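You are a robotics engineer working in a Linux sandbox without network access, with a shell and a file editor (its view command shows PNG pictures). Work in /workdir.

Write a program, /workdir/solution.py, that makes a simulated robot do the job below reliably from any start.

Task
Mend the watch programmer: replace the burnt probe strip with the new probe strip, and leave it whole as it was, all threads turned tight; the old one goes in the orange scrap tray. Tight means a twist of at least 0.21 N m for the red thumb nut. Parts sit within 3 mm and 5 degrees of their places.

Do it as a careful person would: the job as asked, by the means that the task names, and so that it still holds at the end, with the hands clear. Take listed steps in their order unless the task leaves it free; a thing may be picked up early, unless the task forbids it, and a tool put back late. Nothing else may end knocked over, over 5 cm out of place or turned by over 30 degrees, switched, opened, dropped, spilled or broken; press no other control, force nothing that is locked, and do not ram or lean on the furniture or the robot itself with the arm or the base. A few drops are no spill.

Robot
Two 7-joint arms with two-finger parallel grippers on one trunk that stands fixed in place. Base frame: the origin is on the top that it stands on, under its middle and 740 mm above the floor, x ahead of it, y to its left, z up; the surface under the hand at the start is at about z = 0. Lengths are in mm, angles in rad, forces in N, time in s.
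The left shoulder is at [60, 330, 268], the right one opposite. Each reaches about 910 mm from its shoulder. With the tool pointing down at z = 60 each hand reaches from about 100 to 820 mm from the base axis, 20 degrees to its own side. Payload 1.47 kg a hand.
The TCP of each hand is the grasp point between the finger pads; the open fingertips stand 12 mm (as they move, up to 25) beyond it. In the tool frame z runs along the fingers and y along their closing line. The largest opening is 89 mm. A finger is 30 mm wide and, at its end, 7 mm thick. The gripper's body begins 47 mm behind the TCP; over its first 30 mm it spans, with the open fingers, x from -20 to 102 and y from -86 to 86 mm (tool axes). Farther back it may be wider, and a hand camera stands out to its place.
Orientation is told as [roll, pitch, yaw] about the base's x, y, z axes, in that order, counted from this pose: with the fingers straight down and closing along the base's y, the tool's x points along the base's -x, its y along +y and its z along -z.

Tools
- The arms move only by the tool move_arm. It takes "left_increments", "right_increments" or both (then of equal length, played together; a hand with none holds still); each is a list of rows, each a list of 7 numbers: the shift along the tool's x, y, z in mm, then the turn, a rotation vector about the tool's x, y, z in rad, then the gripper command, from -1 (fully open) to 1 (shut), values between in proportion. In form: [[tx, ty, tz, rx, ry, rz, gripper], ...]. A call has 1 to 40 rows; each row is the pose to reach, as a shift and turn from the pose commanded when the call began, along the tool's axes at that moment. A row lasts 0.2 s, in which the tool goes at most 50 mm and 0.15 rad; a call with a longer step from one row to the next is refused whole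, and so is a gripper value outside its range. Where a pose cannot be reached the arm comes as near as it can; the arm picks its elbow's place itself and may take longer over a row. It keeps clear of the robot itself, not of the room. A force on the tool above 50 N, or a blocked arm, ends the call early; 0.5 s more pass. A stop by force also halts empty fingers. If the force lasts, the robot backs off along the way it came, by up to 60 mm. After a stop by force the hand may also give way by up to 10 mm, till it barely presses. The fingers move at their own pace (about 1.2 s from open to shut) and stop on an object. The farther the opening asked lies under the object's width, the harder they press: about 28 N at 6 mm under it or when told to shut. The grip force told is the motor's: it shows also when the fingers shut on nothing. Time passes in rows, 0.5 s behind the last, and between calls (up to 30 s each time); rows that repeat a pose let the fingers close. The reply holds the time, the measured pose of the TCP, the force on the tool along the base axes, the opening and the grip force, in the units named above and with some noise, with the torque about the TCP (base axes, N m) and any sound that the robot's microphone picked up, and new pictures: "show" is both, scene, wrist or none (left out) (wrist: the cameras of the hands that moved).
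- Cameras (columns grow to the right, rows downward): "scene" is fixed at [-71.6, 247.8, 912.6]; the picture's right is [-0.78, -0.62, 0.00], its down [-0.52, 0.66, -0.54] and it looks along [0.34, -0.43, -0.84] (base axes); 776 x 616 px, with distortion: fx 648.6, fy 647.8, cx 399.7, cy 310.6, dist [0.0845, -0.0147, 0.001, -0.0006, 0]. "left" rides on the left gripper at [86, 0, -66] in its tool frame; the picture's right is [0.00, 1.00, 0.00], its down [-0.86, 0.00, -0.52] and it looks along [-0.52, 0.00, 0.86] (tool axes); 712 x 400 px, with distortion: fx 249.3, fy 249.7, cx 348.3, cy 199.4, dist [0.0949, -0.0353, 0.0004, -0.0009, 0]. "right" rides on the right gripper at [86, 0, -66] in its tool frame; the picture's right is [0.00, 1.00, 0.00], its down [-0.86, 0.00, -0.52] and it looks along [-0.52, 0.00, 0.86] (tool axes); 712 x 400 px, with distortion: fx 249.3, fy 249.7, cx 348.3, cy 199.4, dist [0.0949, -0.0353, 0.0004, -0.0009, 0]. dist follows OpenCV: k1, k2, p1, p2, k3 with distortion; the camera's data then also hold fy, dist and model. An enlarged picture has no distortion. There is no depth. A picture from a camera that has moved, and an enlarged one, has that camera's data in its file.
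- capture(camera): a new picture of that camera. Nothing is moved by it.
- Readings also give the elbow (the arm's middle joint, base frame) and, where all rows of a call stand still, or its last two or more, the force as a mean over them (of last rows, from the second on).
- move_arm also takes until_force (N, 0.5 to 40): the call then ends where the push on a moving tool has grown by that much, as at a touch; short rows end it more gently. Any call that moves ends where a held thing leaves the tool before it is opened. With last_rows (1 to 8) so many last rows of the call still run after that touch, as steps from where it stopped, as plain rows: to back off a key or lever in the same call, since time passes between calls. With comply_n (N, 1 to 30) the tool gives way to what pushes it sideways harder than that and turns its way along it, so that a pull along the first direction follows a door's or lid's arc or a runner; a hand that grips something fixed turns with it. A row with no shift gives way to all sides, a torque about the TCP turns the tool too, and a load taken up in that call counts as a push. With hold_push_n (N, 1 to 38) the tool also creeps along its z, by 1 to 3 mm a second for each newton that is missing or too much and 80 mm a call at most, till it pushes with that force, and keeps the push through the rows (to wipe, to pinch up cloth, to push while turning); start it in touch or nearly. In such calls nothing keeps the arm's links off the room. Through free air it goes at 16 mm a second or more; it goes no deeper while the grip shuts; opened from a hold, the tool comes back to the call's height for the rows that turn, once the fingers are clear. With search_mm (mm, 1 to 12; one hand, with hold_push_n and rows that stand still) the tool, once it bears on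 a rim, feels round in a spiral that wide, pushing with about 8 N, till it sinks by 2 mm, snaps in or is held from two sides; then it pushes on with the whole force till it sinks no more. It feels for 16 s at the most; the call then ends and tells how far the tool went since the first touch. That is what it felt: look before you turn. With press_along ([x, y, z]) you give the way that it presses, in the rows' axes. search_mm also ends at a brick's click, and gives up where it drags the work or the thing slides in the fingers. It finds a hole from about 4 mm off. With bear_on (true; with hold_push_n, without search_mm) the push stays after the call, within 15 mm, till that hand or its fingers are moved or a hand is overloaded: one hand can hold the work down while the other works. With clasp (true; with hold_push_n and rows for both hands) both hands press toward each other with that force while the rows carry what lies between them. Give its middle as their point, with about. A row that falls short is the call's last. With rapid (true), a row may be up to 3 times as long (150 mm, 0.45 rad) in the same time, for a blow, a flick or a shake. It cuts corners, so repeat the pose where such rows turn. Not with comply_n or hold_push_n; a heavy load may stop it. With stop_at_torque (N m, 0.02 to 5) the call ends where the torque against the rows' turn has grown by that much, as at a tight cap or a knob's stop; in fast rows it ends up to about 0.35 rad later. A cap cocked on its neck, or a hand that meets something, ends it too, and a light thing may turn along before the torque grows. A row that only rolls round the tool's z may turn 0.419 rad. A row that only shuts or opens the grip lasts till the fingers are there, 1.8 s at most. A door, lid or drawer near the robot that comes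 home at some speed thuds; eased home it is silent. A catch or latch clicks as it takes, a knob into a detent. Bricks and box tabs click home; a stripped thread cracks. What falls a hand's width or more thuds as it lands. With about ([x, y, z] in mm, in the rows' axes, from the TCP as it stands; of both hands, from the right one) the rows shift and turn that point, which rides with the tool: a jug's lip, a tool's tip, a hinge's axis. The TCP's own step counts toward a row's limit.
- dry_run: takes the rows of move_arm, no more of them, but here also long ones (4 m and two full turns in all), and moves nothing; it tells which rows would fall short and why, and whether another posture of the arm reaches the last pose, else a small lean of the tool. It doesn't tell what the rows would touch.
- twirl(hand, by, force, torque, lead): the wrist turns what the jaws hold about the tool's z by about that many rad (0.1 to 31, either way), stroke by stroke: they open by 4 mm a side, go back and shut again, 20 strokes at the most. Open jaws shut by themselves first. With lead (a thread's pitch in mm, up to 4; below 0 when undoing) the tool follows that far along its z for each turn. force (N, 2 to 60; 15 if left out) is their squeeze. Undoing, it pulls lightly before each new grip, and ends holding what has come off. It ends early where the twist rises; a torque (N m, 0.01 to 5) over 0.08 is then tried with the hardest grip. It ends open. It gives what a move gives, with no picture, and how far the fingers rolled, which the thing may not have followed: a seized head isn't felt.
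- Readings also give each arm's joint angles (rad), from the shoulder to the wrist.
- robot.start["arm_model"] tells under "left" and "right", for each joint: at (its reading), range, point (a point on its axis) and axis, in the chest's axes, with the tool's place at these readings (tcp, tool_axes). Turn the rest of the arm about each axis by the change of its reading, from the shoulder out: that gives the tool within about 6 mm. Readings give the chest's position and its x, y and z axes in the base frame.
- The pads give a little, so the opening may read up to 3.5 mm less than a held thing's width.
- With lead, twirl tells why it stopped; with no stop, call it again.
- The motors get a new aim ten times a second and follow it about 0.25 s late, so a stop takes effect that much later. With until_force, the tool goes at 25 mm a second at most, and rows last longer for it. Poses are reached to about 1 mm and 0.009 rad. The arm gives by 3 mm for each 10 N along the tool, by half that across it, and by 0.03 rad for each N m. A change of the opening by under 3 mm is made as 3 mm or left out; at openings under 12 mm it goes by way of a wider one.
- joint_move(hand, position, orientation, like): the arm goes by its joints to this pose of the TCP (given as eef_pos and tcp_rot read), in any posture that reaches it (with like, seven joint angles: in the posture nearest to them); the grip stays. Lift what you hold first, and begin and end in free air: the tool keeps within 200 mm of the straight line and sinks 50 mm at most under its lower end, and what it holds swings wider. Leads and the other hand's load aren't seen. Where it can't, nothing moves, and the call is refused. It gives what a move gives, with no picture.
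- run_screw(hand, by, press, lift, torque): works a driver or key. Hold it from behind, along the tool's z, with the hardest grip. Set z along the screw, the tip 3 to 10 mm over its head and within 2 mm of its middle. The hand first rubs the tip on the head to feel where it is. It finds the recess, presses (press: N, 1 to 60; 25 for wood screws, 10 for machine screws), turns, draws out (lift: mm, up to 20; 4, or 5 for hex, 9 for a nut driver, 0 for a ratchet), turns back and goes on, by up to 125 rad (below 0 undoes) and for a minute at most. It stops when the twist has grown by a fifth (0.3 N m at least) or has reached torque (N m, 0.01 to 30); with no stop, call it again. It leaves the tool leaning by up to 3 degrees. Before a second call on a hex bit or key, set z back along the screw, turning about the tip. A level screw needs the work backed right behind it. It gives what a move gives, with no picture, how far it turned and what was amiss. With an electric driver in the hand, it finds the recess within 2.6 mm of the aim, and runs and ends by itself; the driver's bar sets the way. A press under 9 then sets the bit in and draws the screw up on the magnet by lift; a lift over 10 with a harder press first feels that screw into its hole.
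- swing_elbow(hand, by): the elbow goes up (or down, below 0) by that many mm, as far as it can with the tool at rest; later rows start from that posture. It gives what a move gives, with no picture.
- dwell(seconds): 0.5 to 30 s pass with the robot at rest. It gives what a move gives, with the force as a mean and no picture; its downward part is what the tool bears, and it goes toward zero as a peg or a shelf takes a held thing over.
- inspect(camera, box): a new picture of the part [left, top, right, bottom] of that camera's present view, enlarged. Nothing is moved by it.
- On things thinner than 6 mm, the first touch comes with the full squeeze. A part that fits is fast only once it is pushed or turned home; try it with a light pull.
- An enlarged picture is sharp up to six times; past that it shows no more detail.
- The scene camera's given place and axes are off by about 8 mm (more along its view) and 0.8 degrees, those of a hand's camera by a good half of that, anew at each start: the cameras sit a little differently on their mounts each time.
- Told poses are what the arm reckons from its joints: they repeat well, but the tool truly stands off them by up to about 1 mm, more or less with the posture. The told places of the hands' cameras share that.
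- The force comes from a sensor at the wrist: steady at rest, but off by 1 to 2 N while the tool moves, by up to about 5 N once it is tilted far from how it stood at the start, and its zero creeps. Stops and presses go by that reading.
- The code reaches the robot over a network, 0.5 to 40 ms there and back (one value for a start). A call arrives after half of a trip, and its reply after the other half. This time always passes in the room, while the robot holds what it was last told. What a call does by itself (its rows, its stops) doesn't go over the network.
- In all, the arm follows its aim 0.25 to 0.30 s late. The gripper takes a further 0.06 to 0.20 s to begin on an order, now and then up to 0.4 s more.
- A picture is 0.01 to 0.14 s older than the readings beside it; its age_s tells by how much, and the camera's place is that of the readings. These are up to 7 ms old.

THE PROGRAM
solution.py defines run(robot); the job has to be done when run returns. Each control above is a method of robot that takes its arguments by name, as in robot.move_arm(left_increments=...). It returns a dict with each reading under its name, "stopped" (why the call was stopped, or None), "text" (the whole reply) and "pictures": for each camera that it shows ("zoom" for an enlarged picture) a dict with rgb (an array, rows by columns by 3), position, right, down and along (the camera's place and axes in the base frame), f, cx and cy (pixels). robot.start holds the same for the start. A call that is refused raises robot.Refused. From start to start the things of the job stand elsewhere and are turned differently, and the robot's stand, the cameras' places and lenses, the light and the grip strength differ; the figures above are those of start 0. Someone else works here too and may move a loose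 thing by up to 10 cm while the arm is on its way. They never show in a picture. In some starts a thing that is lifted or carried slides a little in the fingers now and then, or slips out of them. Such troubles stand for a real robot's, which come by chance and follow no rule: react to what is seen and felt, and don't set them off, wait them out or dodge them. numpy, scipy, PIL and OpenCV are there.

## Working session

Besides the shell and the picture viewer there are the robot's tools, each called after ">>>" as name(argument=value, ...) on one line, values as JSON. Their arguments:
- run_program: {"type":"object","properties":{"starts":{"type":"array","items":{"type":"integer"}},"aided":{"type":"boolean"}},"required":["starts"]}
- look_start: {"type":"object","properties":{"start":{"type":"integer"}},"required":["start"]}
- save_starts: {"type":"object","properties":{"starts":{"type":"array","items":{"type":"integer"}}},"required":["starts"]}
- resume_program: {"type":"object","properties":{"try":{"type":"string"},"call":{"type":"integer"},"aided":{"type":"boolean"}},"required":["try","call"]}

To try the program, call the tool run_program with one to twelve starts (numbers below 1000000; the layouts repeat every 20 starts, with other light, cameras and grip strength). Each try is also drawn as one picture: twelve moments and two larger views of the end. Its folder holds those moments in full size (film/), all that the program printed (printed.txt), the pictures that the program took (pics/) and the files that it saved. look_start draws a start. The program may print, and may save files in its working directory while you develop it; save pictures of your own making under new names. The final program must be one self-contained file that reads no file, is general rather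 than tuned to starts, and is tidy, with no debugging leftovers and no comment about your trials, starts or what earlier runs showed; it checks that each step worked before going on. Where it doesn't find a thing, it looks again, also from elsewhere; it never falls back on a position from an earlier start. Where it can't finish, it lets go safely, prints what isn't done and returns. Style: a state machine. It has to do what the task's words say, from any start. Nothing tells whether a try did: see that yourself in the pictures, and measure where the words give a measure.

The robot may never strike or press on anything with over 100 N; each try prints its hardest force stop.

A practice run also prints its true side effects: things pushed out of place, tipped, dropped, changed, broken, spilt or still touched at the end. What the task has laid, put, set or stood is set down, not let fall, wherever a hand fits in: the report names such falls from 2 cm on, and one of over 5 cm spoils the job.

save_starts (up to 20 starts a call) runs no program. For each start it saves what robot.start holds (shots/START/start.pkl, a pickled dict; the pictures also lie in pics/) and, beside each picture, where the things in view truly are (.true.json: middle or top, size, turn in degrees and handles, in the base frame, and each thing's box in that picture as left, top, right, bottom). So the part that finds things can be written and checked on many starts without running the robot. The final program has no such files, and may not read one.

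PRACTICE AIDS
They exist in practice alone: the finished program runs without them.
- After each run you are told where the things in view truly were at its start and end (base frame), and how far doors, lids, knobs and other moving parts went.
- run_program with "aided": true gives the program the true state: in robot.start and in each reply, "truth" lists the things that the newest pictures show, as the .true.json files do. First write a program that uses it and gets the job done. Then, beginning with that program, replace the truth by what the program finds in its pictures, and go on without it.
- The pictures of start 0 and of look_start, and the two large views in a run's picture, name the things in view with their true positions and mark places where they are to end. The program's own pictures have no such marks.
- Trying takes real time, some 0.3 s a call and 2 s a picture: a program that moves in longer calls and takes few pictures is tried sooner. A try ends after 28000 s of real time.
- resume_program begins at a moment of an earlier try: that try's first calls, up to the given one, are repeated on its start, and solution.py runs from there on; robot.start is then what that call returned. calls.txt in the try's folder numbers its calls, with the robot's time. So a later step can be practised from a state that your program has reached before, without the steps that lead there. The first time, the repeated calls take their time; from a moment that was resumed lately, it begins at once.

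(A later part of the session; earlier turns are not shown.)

>>> run_program(starts=[0,5,11,18], aided=true)

```text
start 0: the program ran to its end; ended at 1019 s after 635 calls; force stops 0; side effects: none; picture: runs/026_start0/film.png
truly, at the start (base frame, mm): new probe strip middle [305.0, 151.0, 10.0], turned -171.0 degrees; nest plate middle [230.0, -105.0, 53.0], turned -90.0 degrees; clamp bar middle [230.0, -105.0, 75.0], turned -90.0 degrees; blue watch module middle [230.0, -30.0, 60.0], turned -90.0 degrees; blue watch module middle [230.0, -80.0, 60.0], turned -90.0 degrees; blue watch module middle [230.0, -130.0, 60.0], turned -90.0 degrees; blue watch module middle [230.0, -180.0, 60.0], turned -90.0 degrees; red thumb nut middle [230.0, 10.0, 93.0], turned -90.0 degrees; red thumb nut middle [230.0, -220.0, 93.0], turned -90.0 degrees; orange scrap tray top [280.0, -425.0, 4.0], turned -90.0 degrees; leaflet middle [497.0, -151.0, 133.0], turned -93.0 degrees; orange scrap tray middle [280.0, -425.0, 17.0], turned -90.0 degrees
truly, at the end (base frame, mm): nest plate middle [230.0, -105.0, 53.0], turned -90.0 degrees; clamp bar middle [231.0, -106.0, 75.0], turned -90.0 degrees; blue watch module middle [229.0, -30.0, 60.0], turned -90.0 degrees; blue watch module middle [229.0, -80.0, 60.0], turned -90.0 degrees; blue watch module middle [230.0, -130.0, 60.0], turned -90.0 degrees; blue watch module middle [230.0, -181.0, 60.0], turned -90.0 degrees; red thumb nut middle [230.0, 10.0, 93.0], turned 94.0 degrees; red thumb nut middle [230.0, -220.0, 93.0], turned 22.0 degrees; burnt probe strip middle [278.0, -424.0, 14.0], turned 90.0 degrees; orange scrap tray top [280.0, -425.0, 4.0], turned -90.0 degrees
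 84.4]
[535 890s] GRASP  
   fit 0.89 [0.1 0.1 0.4] [   0    0 -311] at [ 230.7 -219.1   84.4]
[543 898s] TIGHTEN  
   !! 544 stopped in row 10 (right hand): the torque grew by the amount asked; the commanded pose is now the measured one
   turns -0.87:-0.08:2 0.80:0.00:4
[546 908s] RELEASE  
[548 911s] VERIFY  
   fit 0.95 [-0.3 -1.4 -1.2] [   0    0 -378] at [ 229.1 -218.7   82.8]
Done: right thumb nut turned up to 0.12 N m.
[549 911s] SIGHT left thumb nut right tool [-0. -0.] roll 1.8 -> SEAT [230.  11.] -90 roll 1.8
   fit 0.84 [-0.   0.   0.8] [   0    0 -614] at [230.2  11.   84.8]
[552 921s] GRASP  
   fit 0.93 [-0.5 -1.2  2.3] [   0    0 -622] at [229.   11.4  86.3]
[560 929s] TIGHTEN  
   !! 561 stopped in row 16 (right hand): the torque grew by the amount asked; the commanded pose is now the measured one
   turns -1.55:-0.07:0
[561 933s] RELEASE  
[563 936s] VERIFY  
   fit 0.88 [-1.2  0.8  2.3] [   0    0 -351] at [231.   12.2  86.3]
Done: left thumb nut turned up to 0.12 N m.
[564 936s] SIGHT right thumb nut right tool [-0. -0.] roll 1.8 -> SEAT [ 231. -219.] -90 roll 1.8
   fit 0.95 [0.1 0.  0.5] [   0    0 -381] at [ 230.6 -219.1   84.5]
[566 940s] GRASP  
   fit 0.88 [ 1.7  1.1 -1.3] [   0    0 -387] at [ 231.7 -220.8   82.7]
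[574 948s] TIGHTEN  
   !! 575 stopped in row 9 (right hand): the torque grew by the amount asked; the commanded pose is now the measured one
The right thumb nut stands 0.35 N m.
   turns -0.82:-0.07:1 0.05 0.11 0.07 0.10 0.10 0.16 0.15 0.17 0.15 0.16 0.15 0.16 0.15 0.14 0.13 0.12 0.00 0.17 0.17 0.19 0.22 0.23 0.22 0.20 0.22 0.20 0.31 0.31 0.34 0.34 0.39 0.25 0.35
[609 981s] RELEASE  
[611 985s] VERIFY  
   fit 0.79 [0.3 0.  0.4] [  0   0 185] at [ 230.6 -219.3   84.4]
Done: right thumb nut turned up to 0.35 N m.
[612 985s] SIGHT left thumb nut right tool [-0. -0.] roll 1.8 -> SEAT [230.  11.] -90 roll 1.8
   fit 0.86 [ 0.4  1.5 -1.2] [   0    0 -323] at [231.7  10.5  82.8]
[614 991s] GRASP  
   fit 0.98 [-0.5 -1.2  0.4] [   0    0 -286] at [230.5  11.   84.4]
[622 999s] TIGHTEN  
   !! 623 stopped in row 2 (right hand): the torque grew by the amount asked; the commanded pose is now the measured one
The left thumb nut stands 0.36 N m.
   turns -0.01:-0.19:1 0.36 0.43
[626 1004s] RELEASE  
[628 1007s] VERIFY  
   fit 0.85 [ 0.1 -0.   0.7] [  0   0 479] at [230.2  10.9  84.7]
Done: left thumb nut turned up to 0.35 N m.
[629 1007s] INSPECT  
   whole 0.6532656106519743
The programmer is whole again.
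[633 1016s] WITHDRAW

start 5: the program ran to its end; ended at 824 s after 457 calls; force stops 0; side effects: none; picture: runs/026_start5/film.png
truly, at the start (base frame, mm): new probe strip middle [269.0, 280.0, 10.0], turned 133.0 degrees; nest plate middle [280.0, -5.0, 53.0], turned -90.0 degrees; clamp bar middle [280.0, -5.0, 75.0], turned -90.0 degrees; blue watch module middle [280.0, 70.0, 60.0], turned -90.0 degrees; blue watch module middle [280.0, 20.0, 60.0], turned -90.0 degrees; blue watch module middle [280.0, -30.0, 60.0], turned -90.0 degrees; blue watch module middle [280.0, -80.0, 60.0], turned -90.0 degrees; red thumb nut middle [280.0, 110.0, 93.0], turned -90.0 degrees; red thumb nut middle [280.0, -120.0, 93.0], turned -90.0 degrees; orange scrap tray top [330.0, -325.0, 4.0], turned -90.0 degrees; leaflet middle [528.0, -48.0, 133.0], turned -92.0 degrees; orange scrap tray middle [330.0, -325.0, 17.0], turned -90.0 degrees
truly, at the end (base frame, mm): nest plate middle [281.0, -6.0, 53.0], turned -90.0 degrees; clamp bar middle [280.0, -4.0, 75.0], turned -90.0 degrees; blue watch module middle [280.0, 70.0, 60.0], turned -90.0 degrees; blue watch module middle [280.0, 19.0, 60.0], turned -90.0 degrees; blue watch module middle [280.0, -31.0, 60.0], turned -90.0 degrees; blue watch module middle [281.0, -81.0, 60.0], turned -90.0 degrees; red thumb nut middle [280.0, 110.0, 93.0], turned 161.0 degrees; red thumb nut middle [280.0, -120.0, 93.0], turned 82.0 degrees; burnt probe strip middle [331.0, -323.0, 14.0], turned -90.0 degrees; orange scrap tray top [330.0, -325.0, 4.0], turned -90.0 degrees
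-189] at [ 277.6 -121.8   81.3]
[361 695s] GRASP  
   fit 0.93 [-0.8  0.9 -0.7] [   0    0 -213] at [ 278.5 -121.    83.3]
[369 703s] TIGHTEN  
   !! 370 stopped in row 9 (left hand): the torque grew by the amount asked; the commanded pose is now the measured one
   turns -0.85:-0.06:1 0.80:-0.03:5
[372 714s] RELEASE  
[374 717s] VERIFY  
   fit 0.97 [-0.1  0.1  0.1] [   0    0 -218] at [ 279.2 -120.4   84.1]
Done: right thumb nut turned up to 0.12 N m.
[375 717s] SIGHT left thumb nut left tool [ 0. -0.] roll 1.8 -> SEAT [279. 109.] -90 roll 1.8
   fit 0.85 [ 0.2 -0.  -0.2] [   0    0 -372] at [279.1 109.3  83.8]
[378 727s] GRASP  
   fit 0.92 [ 0.1 -0.3 -0.2] [   0    0 -365] at [278.8 109.2  83.8]
[386 735s] TIGHTEN  
   !! 387 stopped in row 16 (left hand): the torque grew by the amount asked; the commanded pose is now the measured one
   turns -1.50:-0.09:1
[387 739s] RELEASE  
[389 741s] VERIFY  
   fit 0.96 [-0.2 -0.1  0.1] [  0   0 -64] at [279.  109.6  84.1]
Done: left thumb nut turned up to 0.12 N m.
[390 741s] SIGHT right thumb nut left tool [ 0. -0.] roll 1.8 -> SEAT [ 279. -121.] -90 roll 1.8
   fit 0.88 [ 0.1 -0.2 -0.6] [   0    0 -250] at [ 278.9 -120.6   83.4]
[392 745s] GRASP  
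   fit 0.98 [ 0.1 -0.3 -0.3] [   0    0 -233] at [ 278.7 -120.8   83.7]
[400 753s] TIGHTEN  
   !! 401 stopped in row 11 (left hand): the torque grew by the amount asked; the commanded pose is now the measured one
The right thumb nut stands 0.39 N m.
   turns -0.98:-0.05:1 0.08 0.13 0.15 0.13 0.13 0.14 0.16 0.16 0.19 0.17 0.14 0.21 0.15 0.21 0.22 0.22 0.24 0.19 0.27 0.30 0.33 0.24 0.33 0.39 0.41
[427 781s] RELEASE  
[429 783s] VERIFY  
   fit 0.92 [ 0.1 -0.2 -0.7] [   0    0 -581] at [ 278.9 -120.6   83.3]
Done: right thumb nut turned up to 0.35 N m.
[430 783s] SIGHT left thumb nut left tool [ 0. -0.] roll 1.8 -> SEAT [279. 109.] -90 roll 1.8
   fit 0.77 [ 0.  -0.1 -0.3] [  0   0 -63] at [279.  109.4  83.7]
[432 789s] GRASP  
   fit 0.88 [ 0.2  0.  -0.4] [  0   0 -56] at [279.  109.2  83.6]
[440 797s] TIGHTEN  
   !! 441 stopped in row 3 (left hand): the torque grew by the amount asked; the commanded pose is now the measured one
The left thumb nut stands 0.40 N m.
   turns -0.12:-0.29:1 0.12 0.03 0.23 0.34 0.40 0.41
[448 806s] RELEASE  
[450 810s] VERIFY  
   fit 0.88 [ 0.1 -0.  -0.2] [   0    0 -100] at [279.1 109.3  83.8]
Done: left thumb nut turned up to 0.35 N m.
[451 810s] INSPECT  
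   whole 0.716038313044579
The programmer is whole again.
[455 820s] WITHDRAW

start 11: the program ran to its end; ended at 988 s after 707 calls; force stops 0; side effects: pg bar is still touched; picture: runs/026_start11/film.png
truly, at the start (base frame, mm): new probe strip middle [191.0, 206.0, 10.0], turned 161.0 degrees; nest plate middle [308.0, -53.0, 53.0], turned -45.0 degrees; clamp bar middle [308.0, -53.0, 75.0], turned -45.0 degrees; blue watch module middle [255.0, 0.0, 60.0], turned -45.0 degrees; blue watch module middle [290.0, -35.0, 60.0], turned -45.0 degrees; blue watch module middle [325.0, -71.0, 60.0], turned -45.0 degrees; blue watch module middle [361.0, -106.0, 60.0], turned -45.0 degrees; red thumb nut middle [226.0, 28.0, 93.0], turned -45.0 degrees; red thumb nut middle [389.0, -134.0, 93.0], turned -45.0 degrees; orange scrap tray top [569.0, -244.0, 4.0], turned -45.0 degrees; leaflet middle [465.0, 181.0, 133.0], turned -45.0 degrees; orange scrap tray middle [569.0, -244.0, 17.0], turned -45.0 degrees
truly, at the end (base frame, mm): new probe strip middle [308.0, -52.0, 45.0], turned -45.0 degrees; nest plate middle [308.0, -54.0, 53.0], turned -45.0 degrees; clamp bar middle [130.0, 128.0, 17.0], turned -180.0 degrees; blue watch module middle [254.0, -1.0, 61.0], turned -45.0 degrees; blue watch module middle [289.0, -36.0, 61.0], turned -45.0 degrees; blue watch module middle [325.0, -72.0, 61.0], turned -45.0 degrees; blue watch module middle [361.0, -108.0, 61.0], turned -45.0 degrees; red thumb nut middle [160.0, -94.0, 10.0], turned -20.0 degrees; red thumb nut middle [287.0, -223.0, 10.0], turned -76.0 degrees; burnt probe strip middle [564.0, -249.0, 14.0], turned 135.0 degrees; orange scrap tray top [569.0, -244.0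, 4.0], turned -45.0 degrees; leaflet middle [465.0, 181.0, 133.0], turned -45.0 degrees
 -2.6] [-0.04 -0.01 -0.02]
   fit 0.90 [ 0.6 -0.5 -1.3] [ 0 -8  2] at [307.5 -53.4  97. ]
   probe (1.5, -1.5) True [ -5.6  -0.7 -23.8] [-0.3  0.3 -1.9] [-0.02  0.01  0.01]
   fit 0.92 [ 0.2 -0.2 -0.4] [ 0 -2  1] at [307.3 -57.9  96.1]
   probe (3, 0) True [ -6.    0.1 -23.5] [-0.5  0.3 -1.6] [0.   0.   0.02]
   fit 0.85 [-0.2  0.3  0.1] [0 2 1] at [310.9 -57.1  96.2]
   probe (-3, 0) True [ -5.5   0.1 -24. ] [-0.4  0.2 -1.7] [-0.03 -0.05  0.02]
   fit 0.91 [0.3 0.2 0.3] [ 0 -1 -2] at [306.2 -52.4  96.5]
Setback in ENTER: the clamp bar doesn't go in
[670 923s] RECOVER  
[670 923s] LIFT  
   fit 0.87 [-0.5 -0.2 -0.6] [0 8 0] at [305.8 -52.4  98.7]
[672 924s] CARRY  
   fit 0.56 [-6.1  0.1  7.1] [ 0 49  5] at [ 295.2 -319.4   51. ]
[674 931s] LOWER  
   down [-2.7 -0.2 -6.4] [ 0.5  0.2 -2. ] [-0.03  0.03  0.01]
Setback in LOWER: the clamp bar stops short of its place
[676 934s] RECOVER  
[676 934s] LIFT  
   fit 0.85 [-0.   1.8 -0.9] [  0 -20   5] at [ 289.7 -320.9   10.7]
[678 936s] CARRY  
   fit 0.95 [-1.2  0.4  1.3] [ 0  8 -3] at [ 292.2 -398.9   45.5]
[680 938s] LOWER  
   down [-0.7 -0.2 -6.7] [ 0.   0.5 -2. ] [-0.07 -0.05  0.01]
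Setback in LOWER: the clamp bar stops short of its place
[682 942s] RECOVER  
[682 942s] LIFT  
   fit 0.97 [-0.  0. -0.] [ 0  2 -1] at [ 291.  -398.9   12. ]
[684 943s] CARRY  
   fit 0.93 [-0.1  0.   0. ] [ 0 -1  1] at [ 275.2 -481.5   44. ]
[686 946s] LOWER  
   down [-1.7  0.2 -6.5] [-0.1  0.6 -1.9] [-0.09 -0.07  0.02]
Setback in LOWER: the clamp bar stops short of its place
[688 950s] RECOVER  
[688 950s] LIFT  
   fit 0.98 [ 0.2  0.3 -0.3] [0 0 0] at [ 275.2 -481.6   11.2]
[690 951s] CARRY  
   fit 0.85 [-1.2 -0.5  1.1] [ 0 -2  2] at [396.1  34.9  47.4]
[692 958s] LOWER  
   down [-1.8  0.1 -7. ] [-0.7 -0.3  2.4] [-0.22  0.05  0.03]
Setback in LOWER: the clamp bar stops short of its place
[694 962s] RECOVER  
[694 962s] LIFT  
   fit 0.99 [ 0.1 -0.2 -0.6] [ 0  6 -1] at [394.3  35.5   9. ]
[696 963s] CARRY  
   fit 0.92 [2.6 0.3 0.8] [  0 -11  -2] at [ 475.7 -518.2   45.8]
[698 970s] LOWER  
   down [-1.3 -0.2 -7.1] [-0.3  0.5 -1.9] [-0.03 -0.07  0.02]
Setback in LOWER: the clamp bar stops short of its place
[700 973s] RECOVER  
[700 973s] LIFT  
   fit 0.99 [-0.2 -0.1  0.1] [0 0 0] at [ 477.1 -515.7   11.7]
[702 975s] CARRY  
   fit 0.96 [-1.2  0.4 -1.6] [0 7 1] at [130.6 126.7  44.8]
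[705 985s] LOWER  
   down [-1.7  0.4 -6.1] [-1.6 -0.6  0.8] [-0.17 -0.08 -0.01]
Setback in LOWER: the clamp bar stops short of its place

start 18: the program ran to its end; ended at 351 s after 188 calls; force stops 1, the hardest at 58 N; side effects: pg scrap was pushed out of place; picture: runs/026_start18/film.png
truly, at the start (base frame, mm): new probe strip middle [219.0, 302.0, 10.0], turned -135.0 degrees; nest plate middle [330.0, 45.0, 53.0], turned -90.0 degrees; clamp bar middle [330.0, 45.0, 75.0], turned -90.0 degrees; blue watch module middle [330.0, 120.0, 60.0], turned -90.0 degrees; blue watch module middle [330.0, 70.0, 60.0], turned -90.0 degrees; blue watch module middle [330.0, 20.0, 60.0], turned -90.0 degrees; blue watch module middle [330.0, -30.0, 60.0], turned -90.0 degrees; red thumb nut middle [330.0, 160.0, 93.0], turned -90.0 degrees; red thumb nut middle [330.0, -70.0, 93.0], turned -90.0 degrees; orange scrap tray top [380.0, -275.0, 4.0], turned -90.0 degrees; leaflet middle [493.0, 93.0, 133.0], turned -92.0 degrees; orange scrap tray middle [380.0, -275.0, 17.0], turned -90.0 degrees
truly, at the end (base frame, mm): new probe strip middle [219.0, 302.0, 10.0], turned -135.0 degrees; nest plate middle [330.0, 45.0, 53.0], turned -90.0 degrees; clamp bar middle [320.0, 40.0, 75.0], turned 62.0 degrees; blue watch module middle [330.0, 119.0, 61.0], turned -90.0 degrees; blue watch module middle [331.0, 70.0, 61.0], turned -88.0 degrees; blue watch module middle [331.0, 19.0, 61.0], turned -90.0 degrees; blue watch module middle [330.0, -30.0, 61.0], turned -90.0 degrees; red thumb nut middle [192.0, 47.0, 10.0], turned -103.0 degrees; red thumb nut middle [192.0, -50.0, 10.0], turned -124.0 degrees; orange scrap tray top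 [370.0, -465.0, 4.0], turned -96.0 degrees
-0.4
   fit 0.81 [-0.2 -0.   2.4] [  0 -28  -9] at [330.6  45.   68.4]
[122 275s] GRASP  
   fit 0.89 [-0.9 -0.1 -2. ] [ 0 18  3] at [330.5  45.8  66.4]
[130 283s] LIFT  
   fit 0.92 [ 0.3  0.3 -3.1] [ 0 39  3] at [330.2  43.7  96.4]
[132 285s] CARRY  
   fit 0.94 [-1.1 -0.9 -0.5] [ 0 -2 -2] at [305.5 463.2  47.3]
[134 290s] LOWER  
   down [ 0.3 -0.  -6.6] [ 0.3 -0.2 -2. ] [ 0.03 -0.03  0.01]
Setback in LOWER: the clamp bar stops short of its place
[136 293s] RECOVER  
[136 293s] LIFT  
   fit 0.90 [-1.2  0.1  0.9] [ 0  0 -1] at [305.  464.6  13.2]
[138 294s] CARRY  
   fit 0.89 [ 1.9  0.1 -0.9] [  0 -10   2] at [524.1 484.1  47. ]
[140 298s] LOWER  
   down [ 0.6 -0.1 -6.8] [ 0.3  0.  -1.6] [-0.04 -0.01  0.01]
Setback in LOWER: the clamp bar stops short of its place
[142 301s] RECOVER  
[142 301s] LIFT  
   fit 0.79 [-1.5 -0.   0.4] [ 0  1 -1] at [521.4 485.8  12.4]
[144 302s] CARRY  
   !! 145 stopped in row 33 (left hand): the force on the tool passed its limit at 58 N (the readings are from after the stop); the commanded pose is now the me
Setback in CARRY: stopped in row 33 (left hand): the force on the tool passed its limit at 58 N (the readings are from after the stop); the commanded pose is now the measured one
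[145 310s] RECOVER  
[145 310s] LIFT  
Setback in LIFT: the clamp bar has left the fingers
[147 311s] RECOVER  
[149 313s] FIND  
   fit 0.17 [ 1.2  0.1 -0. ] [ 0 35 14] at [290.3  95.5  -0. ]
   fit 0.10 [-6.2  4.6  0. ] [0 0 8] at [248.7 137.9   0. ]
[150 313s] SEARCH  
Setback in PLAN: no hand can take the clamp bar to its place
[161 325s] RECOVER  
[161 325s] FIND  
[161 325s] SEARCH  
Setback in PLAN: no hand can take the clamp bar to its place
[170 334s] RECOVER  
[170 334s] FIND  
[170 334s] SEARCH  
Setback in PLAN: no hand can take the clamp bar to its place
[179 342s] RECOVER  
[179 342s] FIND  
[179 342s] SEARCH  
Setback in PLAN: no hand can take the clamp bar to its place
[188 351s] RECOVER  
[188 351s] WITHDRAW  
Not done: clamp bar on the table.
Not done: nest plate on the table.
Not done: burnt probe strip in the scrap tray.
Not done: new probe strip on the programmer.
Not done: nest plate on the programmer.
Not done: clamp bar on the programmer.
Not done: left thumb nut on the programmer.
Not done: right thumb nut on the programmer.
Not done: right thumb nut turned up to 0.12 N m.
Not done: left thumb nut turned up to 0.12 N m.
Not done: right thumb nut turned up to 0.35 N m.
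Not done: left thumb nut turned up to 0.35 N m.
```

```bash
cd /workdir && wc -l src/*.py && cat src/70_job.py
```

```text
   30 src/00_header.py
   92 src/10_frames.py
  229 src/20_edges.py
   72 src/30_shapes.py
  133 src/40_colours.py
   99 src/45_parts.py
  123 src/50_arm.py
   98 src/55_wrench.py
  146 src/60_planning.py
  596 src/70_job.py
 1618 total


# ---------------------------------------------------------------- the job

TRANSIT = 350.0          # the TCP's height for moves over the leaflet
TRAY_FLOOR = 4.0
GOOD_FIT = 0.6
TIGHT = 0.35             # N m; the job asks for 0.21
SETBACKS_A_STEP = 7
PROBES = [(0, 0), (1.5, 0), (-1.5, 0), (0, 1.5), (0, -1.5), (1.5, 1.5), (-1.5, -1.5), (-1.5, 1.5), (1.5, -1.5),
          (3, 0), (-3, 0)]


class State(enum.Enum):
    SURVEY = enum.auto()
    CALIBRATE = enum.auto()
    NEXT = enum.auto()
    PLAN = enum.auto()
    SIGHT = enum.auto()
    GRASP = enum.auto()
    UNSCREW = enum.auto()
    LIFT = enum.auto()
    CARRY = enum.auto()
    ENTER = enum.auto()
    LOWER = enum.auto()
    SCREW = enum.auto()
    TIGHTEN = enum.auto()
    RELEASE = enum.auto()
    VERIFY = enum.auto()
    RECOVER = enum.auto()
    FIND = enum.auto()
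    SEARCH = enum.auto()
    INSPECT = enum.auto()
    WITHDRAW = enum.auto()
    END = enum.auto()


class Job:
    """The state machine. Each state is the method of its name, and gives the next state."""

    def __init__(self, robot):
        self.robot = robot
        self.arms = [Arm(robot, "left"), Arm(robot, "right")]
        self.scene_camera = Camera()
        first, second = (Part(f"{side} thumb nut", NUT, shift(x, 0, 84), Place.SEAT)
                         for side, x in (("left", -STUD_X), ("right", STUD_X)))
        bar = Part("clamp bar", BAR, shift(z=66), Place.SEAT)
        plate = Part("nest plate", PLATE, shift(z=47), Place.SEAT)
        burnt = Part("burnt probe strip", STRIP, shift(z=35), Place.SEAT)
        self.new = Part("new probe strip", STRIP, shift(z=35), Place.TABLE)
        self.room = Room(self.arms, [first, second, bar, plate, burnt, self.new])
        self.steps = [Step(part, Place.TABLE) for part in (first, second, bar, plate)] + [Step(burnt, Place.TRAY)]
        self.steps += [Step(part, Place.SEAT) for part in (self.new, plate, bar, first, second)]
        # The bar rocks on the modules, so the nuts are drawn up in turns, with the bar level.
        self.steps += [Step(second, Place.SEAT, SEATED, slack=0.8), Step(first, Place.SEAT, SEATED),
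                       Step(second, Place.SEAT, TIGHT), Step(first, Place.SEAT, TIGHT)]
        self.views = []
        self.device_for = {}     # the programmer's pose as each arm reckons it
        self.parked = set()
        self.setbacks = 0
        self.arm = self.part = self.target = None
        self.held = None         # the part's pose in the tool's frame
        self.goal = None         # the pose that it is to be brought to
        self.holding = False

    def run(self):
        state = State.SURVEY
        while state is not State.END:
            state = self.advance(state)

    def advance(self, state):
        try:
            return getattr(self, state.name.lower())()
        except (Setback, self.robot.Refused) as trouble:
            print(f"Setback in {state.name}: {trouble}")
            self.setbacks += 1
            if isinstance(trouble, Slipped) and self.holding:
                self.part.pose, self.holding = self.arm.pose @ self.held, False
            if isinstance(trouble, OutOfReach):
                self.room.spoilt.append((self.arm, self.arm.pose))
            return State.END if state is State.WITHDRAW or self.setbacks > 2 * SETBACKS_A_STEP else State.RECOVER

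    # ------------------------------------------------------------ getting about

    def lookout(self, arm, z, azimuth=0.0):
        """A pose high before the arm's base, with the camera looking down on the table."""
        return downward(*arm.base, z, azimuth) @ shift(x=210) @ spin(y=0.4)

    def above(self, arm, pose):
        """The pose at the height for long moves that lies nearest to straight above this one."""
        spoke = pose[:2, 3] - arm.base
        place = arm.base + spoke * np.clip(np.linalg.norm(spoke), 200, 560) / np.linalg.norm(spoke)
        return downward(*place, TRANSIT, heading(pose))

    def park(self, arm):
        if arm not in self.parked:
            if arm.aim[2, 3] < TRANSIT - 5:
                clear = at_height(arm.aim, max(arm.aim[2, 3], 200))
                arm.follow(line(arm.aim, clear) + line(clear, self.above(arm, arm.aim)))
            arm.jump(self.lookout(arm, 620))
            self.parked.add(arm)

    def travel(self, goal):
        """Bring the working hand to a pose in free air, with the other arm out of the way."""
        arm = self.arm
        for other in self.arms:
            if other is not arm:
                self.park(other)
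        if arm in self.parked:
            self.parked.remove(arm)
            arm.jump(self.above(arm, goal))
        balls = hand_balls(arm.opening)
        if self.holding:
            balls = np.vstack([balls, load_balls(self.part.kind, self.held)])
        waypoints = self.room.route(arm, arm.aim, goal, balls, self.part if self.holding else None)
        if waypoints is None:
            raise OutOfReach(f"the {arm.side} hand has no clear way")
        legs = zip([arm.aim] + waypoints, waypoints)
        arm.follow([pose for leg in legs for pose in line(*leg, 30 if self.holding else 45, 0.145)] + [goal])

    def easiest(self, poses):
        """Of these poses in free air the one that suits the working arm best, the earlier the better; or None."""
        cost = self.room.strain(self.arm, np.array(poses), self.arm.opening, self.room.fixtures())
        cost += 0.7 * np.arange(len(poses))
        return poses[cost.argmin()] if np.isfinite(cost.min()) else None

    def scene(self):
        return View(self.robot.capture(camera="scene")["pictures"]["scene"], self.scene_camera)

    def overview(self, swing=0.0):
        """Pictures of the whole table from both hands, swung inward by so much, and from the scene camera."""
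        views = []
        for arm in sorted(self.arms, key=lambda each: each is not self.arm):
            self.park(arm)
        for arm in self.arms:
            arm.jump(self.lookout(arm, 480, -swing * np.sign(arm.base[1])))
            arm.glide(arm.aim)
            views.append(arm.look())
            arm.jump(self.lookout(arm, 620))
        views.append(self.scene())
        for view in views:
            if view.camera.table is None:
                view.camera.table = table_colour(view)
        return views

    def views_round(self, rolls):
        """The working hand's views of the programmer from above, one for each roll that it reaches."""
        arm, device, views = self.arm, self.room.device, []
        for roll, z in zip(rolls, itertools.cycle((230, 190))):
            azimuth = arm.bearing(device) + roll
            outward = np.sign(np.cos(azimuth - heading(device)))
            pose = self.easiest([downward(*(device @ shift(x=outward * x))[:2, 3], z, azimuth) for x in (70, 40, 10, -20)])
            if pose is not None:
                self.travel(pose)
                views.append(arm.look())
        return views

    # ------------------------------------------------------------ getting to know the table

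    def survey(self):
        """Find the programmer, the leaflet, the tray and the new strip."""
        room, self.views = self.room, []
        for swing in (0.0, 0.6, 1.1):
            self.views += self.overview(swing)
            score, device = NUT_PAIR.find(self.views, room.chart)
            room.device = device if inverse(device)[1, 3] < 0 else device @ spin(z=np.pi)
            if min(score, self.find_surroundings()) > 0.35:
                return State.CALIBRATE
        raise Setback("not all things of the job are in sight")

    def find_surroundings(self):
        room = self.room
        leaflet_score, room.leaflet = find_leaflet(self.views, room.device)
        tray_score, room.tray = TRAY_BLOT.find(self.views, room.chart)
        strip_score, self.new.pose = STRIP.blot.find(self.views, room.chart, blinds=room.blinds(self.new))
        room.map_table(self.views)
        return min(leaflet_score, tray_score, strip_score)

    def calibrate(self):
        """Each hand looks at the programmer from all round, to learn how its camera sits and where the studs are."""
        room = self.room
        for self.arm in [arm for arm in self.arms if arm not in self.device_for]:
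            views = self.views_round(np.array([-2.1, -0.7, 0.7, 2.1]) + 0.15 * self.setbacks)
            if len(views) < 2:
                raise Setback(f"the {self.arm.side} hand can't look at the programmer")
            self.arm.camera.error = np.zeros(6)
            pose, share = calibrate(views, room.device, self.arm.camera)
            if share < 0.5:
                raise Setback(f"the {self.arm.side} camera doesn't make out the programmer")
            self.device_for[self.arm] = room.device = pose
        scene = self.views[-1]
        score, seen = NUT_PAIR.find([scene], Chart.around(room.device, 200))
        if score > 0.5:
            scene.camera.error[:3] += (room.device - seen)[:3, 3] @ scene.told[:3, :3]
        self.find_surroundings()
        for part in room.parts:
            if part.place is Place.SEAT:
                part.pose = room.device @ part.seat
        return State.NEXT

    # ------------------------------------------------------------ planning a step

    def next(self):
        """Take up the first step that is not done."""
        while self.steps and self.steps[0].done:
            print(f"Done: {self.steps.pop(0)}.")
            self.setbacks = 0
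        if not self.steps:
            return State.INSPECT
        self.part = self.steps[0].part
        return State.PLAN

    def seat_for(self, arm):
        return self.device_for[arm] @ self.part.seat

    def pose_for(self, arm):
        return self.seat_for(arm) if self.part.place is Place.SEAT else self.part.pose

    def on_stud(self, pose):
        return self.part.kind is NUT and apart(pose, self.room.device @ self.part.seat) < 4

    def sense(self):
        """Which way the present step turns a nut that is on its stud."""
        return DO_UP if self.steps[0].twist and self.part.place is Place.SEAT else UNDO

    def stroke_window(self, arm):
        """The middle of the best range of rolls for turning the nut on its stud, and what it costs."""
        middles, seat = np.linspace(-0.8, 0.8, 9), self.seat_for(arm)
        costs = [self.room.strain(arm, np.array([self.at_stud(arm, seat, middle + roll)
                                                 for roll in np.linspace(-STROKE / 2, STROKE / 2, 9)]),
                                  NUT.opening, self.room.fixtures()).max() for middle in middles]
        return middles[np.argmin(costs)], min(costs)

    @staticmethod
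    def at_stud(arm, nut, roll):
        return downward(*nut[:2, 3], nut[2, 3] + NUT.grip_height, arm.bearing(nut) + roll)

    def grips(self, arm):
        """The ways to hold the part: its pose in the tool's frame, and what that way costs."""
        kind, pose = self.part.kind, self.pose_for(arm)
        if self.on_stud(pose):
            roll, cost = self.stroke_window(arm)
            return [(inverse(self.at_stud(arm, pose, roll - self.sense() * STROKE / 2)) @ pose, cost)]
        sides = (np.arange(14) + 0.5) * np.pi / 7 if kind is NUT else (0, np.pi)
        ways = [(spin(z=side) @ shift(x, 0, kind.grip_height) @ spin(x=np.pi), 0.4 * rank)
                for side in sides for rank, x in enumerate(kind.grip_places)]
        obstacles = self.room.fixtures() + self.room.things(self.part, self.room.place_under(pose))
        strains = self.room.strain(arm, np.array([pose @ way for way, _ in ways]), kind.opening, obstacles)
        return [(inverse(way), cost + strain) for (way, cost), strain in zip(ways, strains)]

    def goals(self, arm, held, target):
        """Poses of the part at the target, and what each costs the arm with the part held like this."""
        room, kind = self.room, self.part.kind
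        if target is Place.TABLE:
            tools, costs = room.parking(arm, self.part, held)
            return [(levelled(tools[k] @ held, 0), costs[k]) for k in np.argsort(costs)[:40:4]]
        home = raised(room.tray, TRAY_FLOOR) if target is Place.TRAY else self.seat_for(arm)
        if kind is NUT:
            roll, cost = self.stroke_window(arm)
            return [(flat(*home[:3, 3], heading(self.at_stud(arm, home, roll + STROKE / 2) @ held)), cost)]
        poses = [home @ spin(z=2 * np.pi * k / kind.symmetry) for k in range(kind.symmetry)]
        obstacles = room.fixtures() + room.things(self.part, target)
        return list(zip(poses, room.strain(arm, np.array(poses) @ inverse(held), kind.opening, obstacles)))

    def choose(self, grips, target):
        """Settle on the best of these grips (arm, held, cost, tool pose) that has a way to the target."""
        part = self.part
        options = [(cost + more, arm, held, tool, goal) for arm, held, cost, tool in grips
                   for goal, more in self.goals(arm, held, target) if np.isfinite(more)]
        for _, arm, held, tool, goal in sorted(options, key=lambda option: option[0]):
            balls = np.vstack([hand_balls(part.kind.size[1]), load_balls(part.kind, held)])
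            if self.room.route(arm, tool, goal @ inverse(held), balls, part):
                self.arm, self.held, self.goal, self.target = arm, held, goal, target
                return True
        return False

    def choose_anew(self, target):
        """With the part in hand, settle on a goal at the target."""
        return self.choose([(self.arm, self.held, 0, self.arm.aim)], target)

    def plan(self):
        """Choose the arm, the grip and the goal. Where no arm reaches both ends, the part goes by the table."""
        grips = [(arm, held, cost + 0.3 * (arm is not self.arm), self.pose_for(arm) @ inverse(held))
                 for arm in self.arms for held, cost in self.grips(arm) if np.isfinite(cost)]
        grips.sort(key=lambda grip: grip[2])
        target = self.steps[0].place
        if (target is not Place.TABLE and self.choose(grips, target)) or self.choose(grips[:3], Place.TABLE):
            return State.SIGHT
        raise Setback(f"no hand can take the {self.part.name} to its place")

    # ------------------------------------------------------------ seeing the part

    def hover(self, tool):
        """Where the hand looks from at a part that it grips with this pose."""
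        return raised(tool, 50 if self.part.kind is NUT else 95)

    def locate(self, view, guess, reach=0):
        """The part near the guess in a hand's view, or within reach of it by its colour; None if it isn't there."""
        kind, room, guesses = self.part.kind, self.room, [guess]
        if reach:
            score, spot = kind.blot.find([view], Chart.around(guess, reach + kind.size[0] / 2),
                                         blinds=room.blinds(self.part, Place.TRAY))
            if score > 0.3:
                guesses.append(levelled(facing_like(spot, guess), TRAY_FLOOR * (room.place_under(spot) is Place.TRAY)))
        fits = []
        for each in guesses:
            if self.on_stud(each):
                fits.append(fit(kind, each, view, (1.5, 1.5, 3, 0, 0, 0), (0.7, 0.7, 3, 0, 0, 0.1)))
            elif room.place_under(each) is Place.SEAT:
                fits.append(fit(kind, each, view, (3, 3, 4.5, 0, 0.035, 0.012), (2, 2, 2, 0.01, 0.02, 0.02)))
            else:
                pose, share = fit(kind, each, view, (6, 6, 0, 0, 0, 0.06 * (kind is not NUT)), (3, 3, 0.3, 0, 0.002, 0.1))
                fits.append((levelled(pose, each[2, 3]), share))
        pose, share = max(fits, key=lambda pair: pair[1])
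        return pose if share > GOOD_FIT else None

    def note(self, pose):
        """Keep the part's pose, and the place that it is in with that pose."""
        part, room = self.part, self.room
        part.pose, part.place = pose, room.place_under(pose)
        if part.place is Place.SEAT:
            ends = np.array([(end * (part.kind.size[0] / 2 - 15), 0, 0) for end in (-1, 1)])
            off = apply(inverse(self.seat_for(self.arm)) @ pose, ends)
            if np.abs(off[:, 1:]).max() > 3 or abs(off[:, 0].mean()) > 3:
                part.place = None
        elif part.place is Place.TRAY:
            if np.any(np.abs(apply(inverse(room.tray) @ pose, part.kind.underside)[:, :2]) > (120, 50)):
                part.place = None

    def sight(self):
        """Look at the part from above the planned grip."""
        arm, part = self.arm, self.part
        guess = self.pose_for(arm)
        self.travel(self.hover(guess @ inverse(self.held)))
        pose = self.locate(arm.look(), guess, 130 * (self.room.place_under(guess) is not Place.SEAT))
        if pose is None:
            raise Setback(f"the {part.name} isn't where it was")
        if self.on_stud(pose):
            pose = frame(pose[:3, 3], guess[:3, :3])
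        self.note(pose)
        if part.place is Place.SEAT:
            part.pose = levelled(pose, guess[2, 3])
        return State.PLAN if apart(pose, guess) > 12 or abs(wrap(heading(pose) - heading(guess))) > 0.2 else State.GRASP

    # ------------------------------------------------------------ taking it

    def grasp(self):
        arm, part, kind = self.arm, self.part, self.part.kind
        tool = part.pose @ inverse(self.held)
        if not arm.reaches([raised(tool, 30), tool]):
            arm.pose = tool
            raise OutOfReach(f"the {arm.side} hand can't get down to the {part.name}")
        arm.opening = kind.opening
        arm.glide(raised(tool, 45))
        arm.settle(raised(tool, 22))
        pose = self.locate(arm.look(), part.pose)
        if pose is None or apart(pose, part.pose) > 4:
            raise Setback(f"the {part.name} is no longer under the hand")
        if arm.glide(tool, step=3.5, until_force=7) and arm.pose[2, 3] > tool[2, 3] + 2:
            raise Setback(f"the fingers meet something beside the {part.name}")
        arm.grip(kind.squeeze)
        if not kind.is_between(arm.width):
            raise Setback(f"the fingers don't have the {part.name}")
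        if self.on_stud(part.pose):
            return State.UNSCREW if self.sense() == UNDO else State.TIGHTEN
        self.held[[0, 2], 3] = (inverse(arm.pose) @ part.pose)[[0, 2], 3]
        self.holding, part.place = True, None
        return State.LIFT

    def wrench(self, nut):
        return Wrench(self.arm, nut, self.part.seat[2, 3], self.stroke_window(self.arm)[0])

    def unscrew(self):
        self.part.place, self.part.twist = None, 0.0
        self.wrench(self.part.pose).run_off()
        self.holding = True
        return State.LIFT

    def lift(self):
        """Draw the part straight up, clear of what it stands in."""
        arm, part = self.arm, self.part
        foot = arm.pose @ self.held
        clear = {Place.SEAT: part.seat[2, 3] + part.kind.entry + 6, Place.TRAY: 40, Place.TABLE: 12}
        rise = max(clear[self.room.place_under(foot)] - foot[2, 3], 3)
        if arm.glide(raised(arm.aim, rise), step=5, until_force=15):
            part.pose, self.holding = arm.pose @ self.held, False
            raise Setback(f"the {part.name} sticks")
        self.check_hold()
        return State.CARRY

    def check_hold(self):
        """See how the part sits in the fingers."""
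        arm, kind = self.arm, self.part.kind
        view, guess = arm.look(), arm.pose @ self.held
        if arm.width < kind.size[1] - 4:
            raise Slipped(f"the {self.part.name} has left the fingers")
        if kind is NUT:
            pose, share = fit(kind, guess, view, (4.5, 4.5, 0, 0, 0, 0), (1.5, 1.5, 1.0, 0.01, 0.01, 0.1))
            pose[:3, :3] = guess[:3, :3]
        else:
            pose, share = fit(kind, guess, view, (9, 0, 6, 0, 0.08, 0), (3, 1, 3, 0.002, 0.03, 0.01))
        if share > GOOD_FIT:
            self.held = inverse(arm.pose) @ pose

    # ------------------------------------------------------------ bringing it and setting it down

    def carry(self):
        """Bring the part over its goal."""
        if self.target is Place.TRAY:
            self.aim_at_tray()
        height = self.part.kind.entry + 12 if self.target is Place.SEAT else CARRY_FLOOR
        self.travel(raised(self.goal, height) @ inverse(self.held))
        self.check_hold()
        return State.ENTER if self.target is Place.SEAT else State.LOWER

    def find_tray(self, views, blinds=()):
        """See where the tray stands now. Tells whether it was seen."""
        room = self.room
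        score, spot = TRAY_BLOT.find(views, Chart.around(room.tray, 300), blinds=blinds)
        shape = tray_shape()
        if score > 0.45:
            spot = vote(shape, spot, views[:1], (12, 12, 0, 0, 0, 0.08), pitch=3)
            pose, share = refine(shape, spot, views[:1], (5, 5, 1, 0, 0, 0.05), (3, 2, 1.5, 1))
            room.tray = levelled(pose if share > 0.5 else spot, 0)
            print("   tray", round(score, 2), round(share, 2), room.tray[:2, 3], heading(room.tray))
        return score > 0.45

    def aim_at_tray(self):
        """Look at the tray from beside it, where the strip in the hand doesn't hide it."""
        arm = self.arm
        tool = raised(self.goal @ inverse(self.held), 130)
        sides = [tool @ shift(45, y) @ spin(z=roll) for roll in (0, 0.6, -0.6) for y in (-120, 120)]
        while (pose := self.easiest(sides)) is not None:
            sides = [side for side in sides if side is not pose]
            self.travel(pose)
            view = arm.look()
            view.blinds.append((arm.pose @ self.held, *self.part.kind.box))
            if self.find_tray([view]) or self.find_tray([each.look() for each in self.parked] + [self.scene()]):
                if self.choose_anew(Place.TRAY) or self.choose_anew(Place.TABLE):
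                    return
                break
        raise Setback("the hand doesn't get over the tray")

    def enter(self):
        """Feel the part onto its studs or between its brackets."""
        arm, kind = self.arm, self.part.kind
        if kind is NUT:
            return self.enter_nut()
        for probe in PROBES:
            goal = self.goal @ shift(*probe)
            tool = goal @ inverse(self.held)
            arm.settle(raised(tool, kind.entry + 3))
            stopped = arm.glide(raised(tool, kind.entry - 4), step=1.0, until_force=3)
            print("   probe", probe, stopped, (inverse(tool) @ arm.pose)[:3, 3].round(1), arm.force, arm.torque)
            if arm.pose[2, 3] < tool[2, 3] + kind.entry - 3:
                self.goal = goal
                return State.LOWER
            arm.glide(raised(arm.aim, 6), rest=1)
            self.check_hold()
        raise Setback(f"the {self.part.name} doesn't go in")

    def enter_nut(self):
        arm, tool = self.arm, self.goal @ inverse(self.held)
        arm.settle(raised(tool, NUT.entry + 3))
        if not arm.glide(raised(tool, THREAD_LENGTH - 4), step=1.0, until_force=3):
            raise Setback(f"the {self.part.name} misses its stud")
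        touch = arm.pose[2, 3] - tool[2, 3]
        if touch > THREAD_LENGTH + 1.5:
            arm.feel_in(push=5, reach=5)
        height = arm.pose[2, 3] - tool[2, 3]
        print("   nut", round(touch, 1), round(height, 1), (arm.pose - tool)[:2, 3], arm.force)
        if height > max(THREAD_LENGTH + 3, touch - 4.5):
            raise Setback(f"the {self.part.name} doesn't go onto its stud")
        return State.SCREW

    def lower(self):
        """Feel the part down till it rests."""
        arm, tool = self.arm, self.goal @ inverse(self.held)
        if arm.aim[2, 3] > tool[2, 3] + 5:
            if self.target is not Place.SEAT:
                arm.glide(raised(tool, arm.aim[2, 3] - tool[2, 3]))
            arm.glide(raised(tool, 4), step=4, until_force=6)
        if arm.pose[2, 3] < tool[2, 3] + 6:
            arm.glide(raised(tool, -4), step=1.0, until_force=4)
        print("   down", (inverse(tool) @ arm.pose)[:3, 3].round(1), arm.force, arm.torque)
        if arm.pose[2, 3] > tool[2, 3] + 3:
            if self.target is Place.TABLE:
                self.room.taken.append((self.goal, *self.part.kind.box, 0))
            raise Setback(f"the {self.part.name} stops short of its place")
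        return State.RELEASE

    def screw(self):
        """Start the nut on its thread and run it down."""
        wrench = self.wrench(self.arm.pose @ self.held)
        wrench.catch()
        self.part.pose, self.holding = self.goal, False
        wrench.run_on()
        return State.RELEASE

    def tighten(self):
        step, nut = self.steps[0], self.part
        wrench = self.wrench(nut.pose)
        wrench.seat()
        if step.twist > SEATED:
            twist = wrench.tighten(step.twist)
            print(f"The {nut.name} stands {twist:.2f} N m.")
            if twist < 0.75 * step.twist:
                raise Setback(f"the {nut.name} doesn't get tight")
        if step.slack:
            wrench.regrip(UNDO)
            wrench.turn(UNDO * step.slack, step=0.1)
        nut.twist = step.twist
        return State.RELEASE

    def release(self):
        arm = self.arm
        self.part.pose, self.holding = self.goal, False
        arm.grip(self.part.kind.opening)
        tool = arm.aim
        arm.follow(line(tool, raised(tool, 25), 12) + line(raised(tool, 25), self.hover(tool)) + [self.hover(tool)])
        return State.VERIFY

    def verify(self):
        """See that the part lies where it was meant to."""
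        part, view = self.part, self.arm.look()
        if self.target is Place.TRAY:
            self.find_tray([view])
        pose = self.locate(view, part.pose)
        if pose is not None:
            self.note(pose)
        if pose is None or part.place is not self.target:
            raise Setback(f"the {part.name} isn't seen {self.target.value}")
        return State.NEXT

    # ------------------------------------------------------------ after a setback

    def recover(self):
        """Try again with the part in hand, or set it down; with an empty hand, get clear and look for it."""
        arm, given_up = self.arm, self.setbacks > SETBACKS_A_STEP
        if self.part is None:
            return State.WITHDRAW if self.setbacks > 2 else State.SURVEY
        if self.holding:
            if given_up or self.target is Place.TABLE or self.setbacks % 2 == 0:
                self.choose_anew(Place.TABLE)
            return State.LIFT
        if arm not in self.parked:
            arm.grip(self.part.kind.opening)
            arm.glide(at_height(arm.aim, max(arm.aim[2, 3], 220)), rest=1)
        return State.WITHDRAW if given_up else State.FIND

    def find(self):
        """Look for the part round where it was last."""
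        arm, part = self.arm, self.part
        if arm in self.parked:
            return State.SEARCH
        view, seat = arm.look(), self.seat_for(arm)
        guesses = [levelled(part.pose, 0)]
        if apart(part.pose, seat) < 60:
            guesses = [raised(facing_like(seat, part.pose), z) for z in np.arange(0, part.kind.entry + 6, 8)] + guesses
        for guess in guesses:
            pose = self.locate(view, guess, 160 * (guess is guesses[-1]))
            if pose is not None:
                self.note(pose)
                return State.NEXT
        return State.SEARCH

    def search(self):
        """Look for the part all over the table."""
        part, room = self.part, self.room
        for swing in (0.0, 0.6, 1.1):
            score, pose = part.kind.blot.find(self.overview(swing), room.chart, blinds=room.blinds(part))
            if score > 0.4:
                part.pose, part.place = facing_like(pose, part.pose), None
                return State.PLAN
        raise Setback(f"the {part.name} is nowhere to be seen")

    # ------------------------------------------------------------ the end

    def inspect(self):
        """A last look at the whole programmer."""
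        views = self.views_round((-0.7, 0.7))
        _, share = refine(whole_shape(), self.device_for[self.arm], views, (1, 1, 1, 0, 0, 0.005))
        print("   whole", share)
        print("The programmer is whole again." if share > 0.5 else "The programmer doesn't look as it did.")
        return State.WITHDRAW

    def withdraw(self):
        for step in self.steps:
            print(f"Not done: {step}.")
        for arm in sorted(self.arms, key=lambda each: each is not self.arm):
            self.park(arm)
        return State.END


def run(robot):
    Job(robot).run()
```

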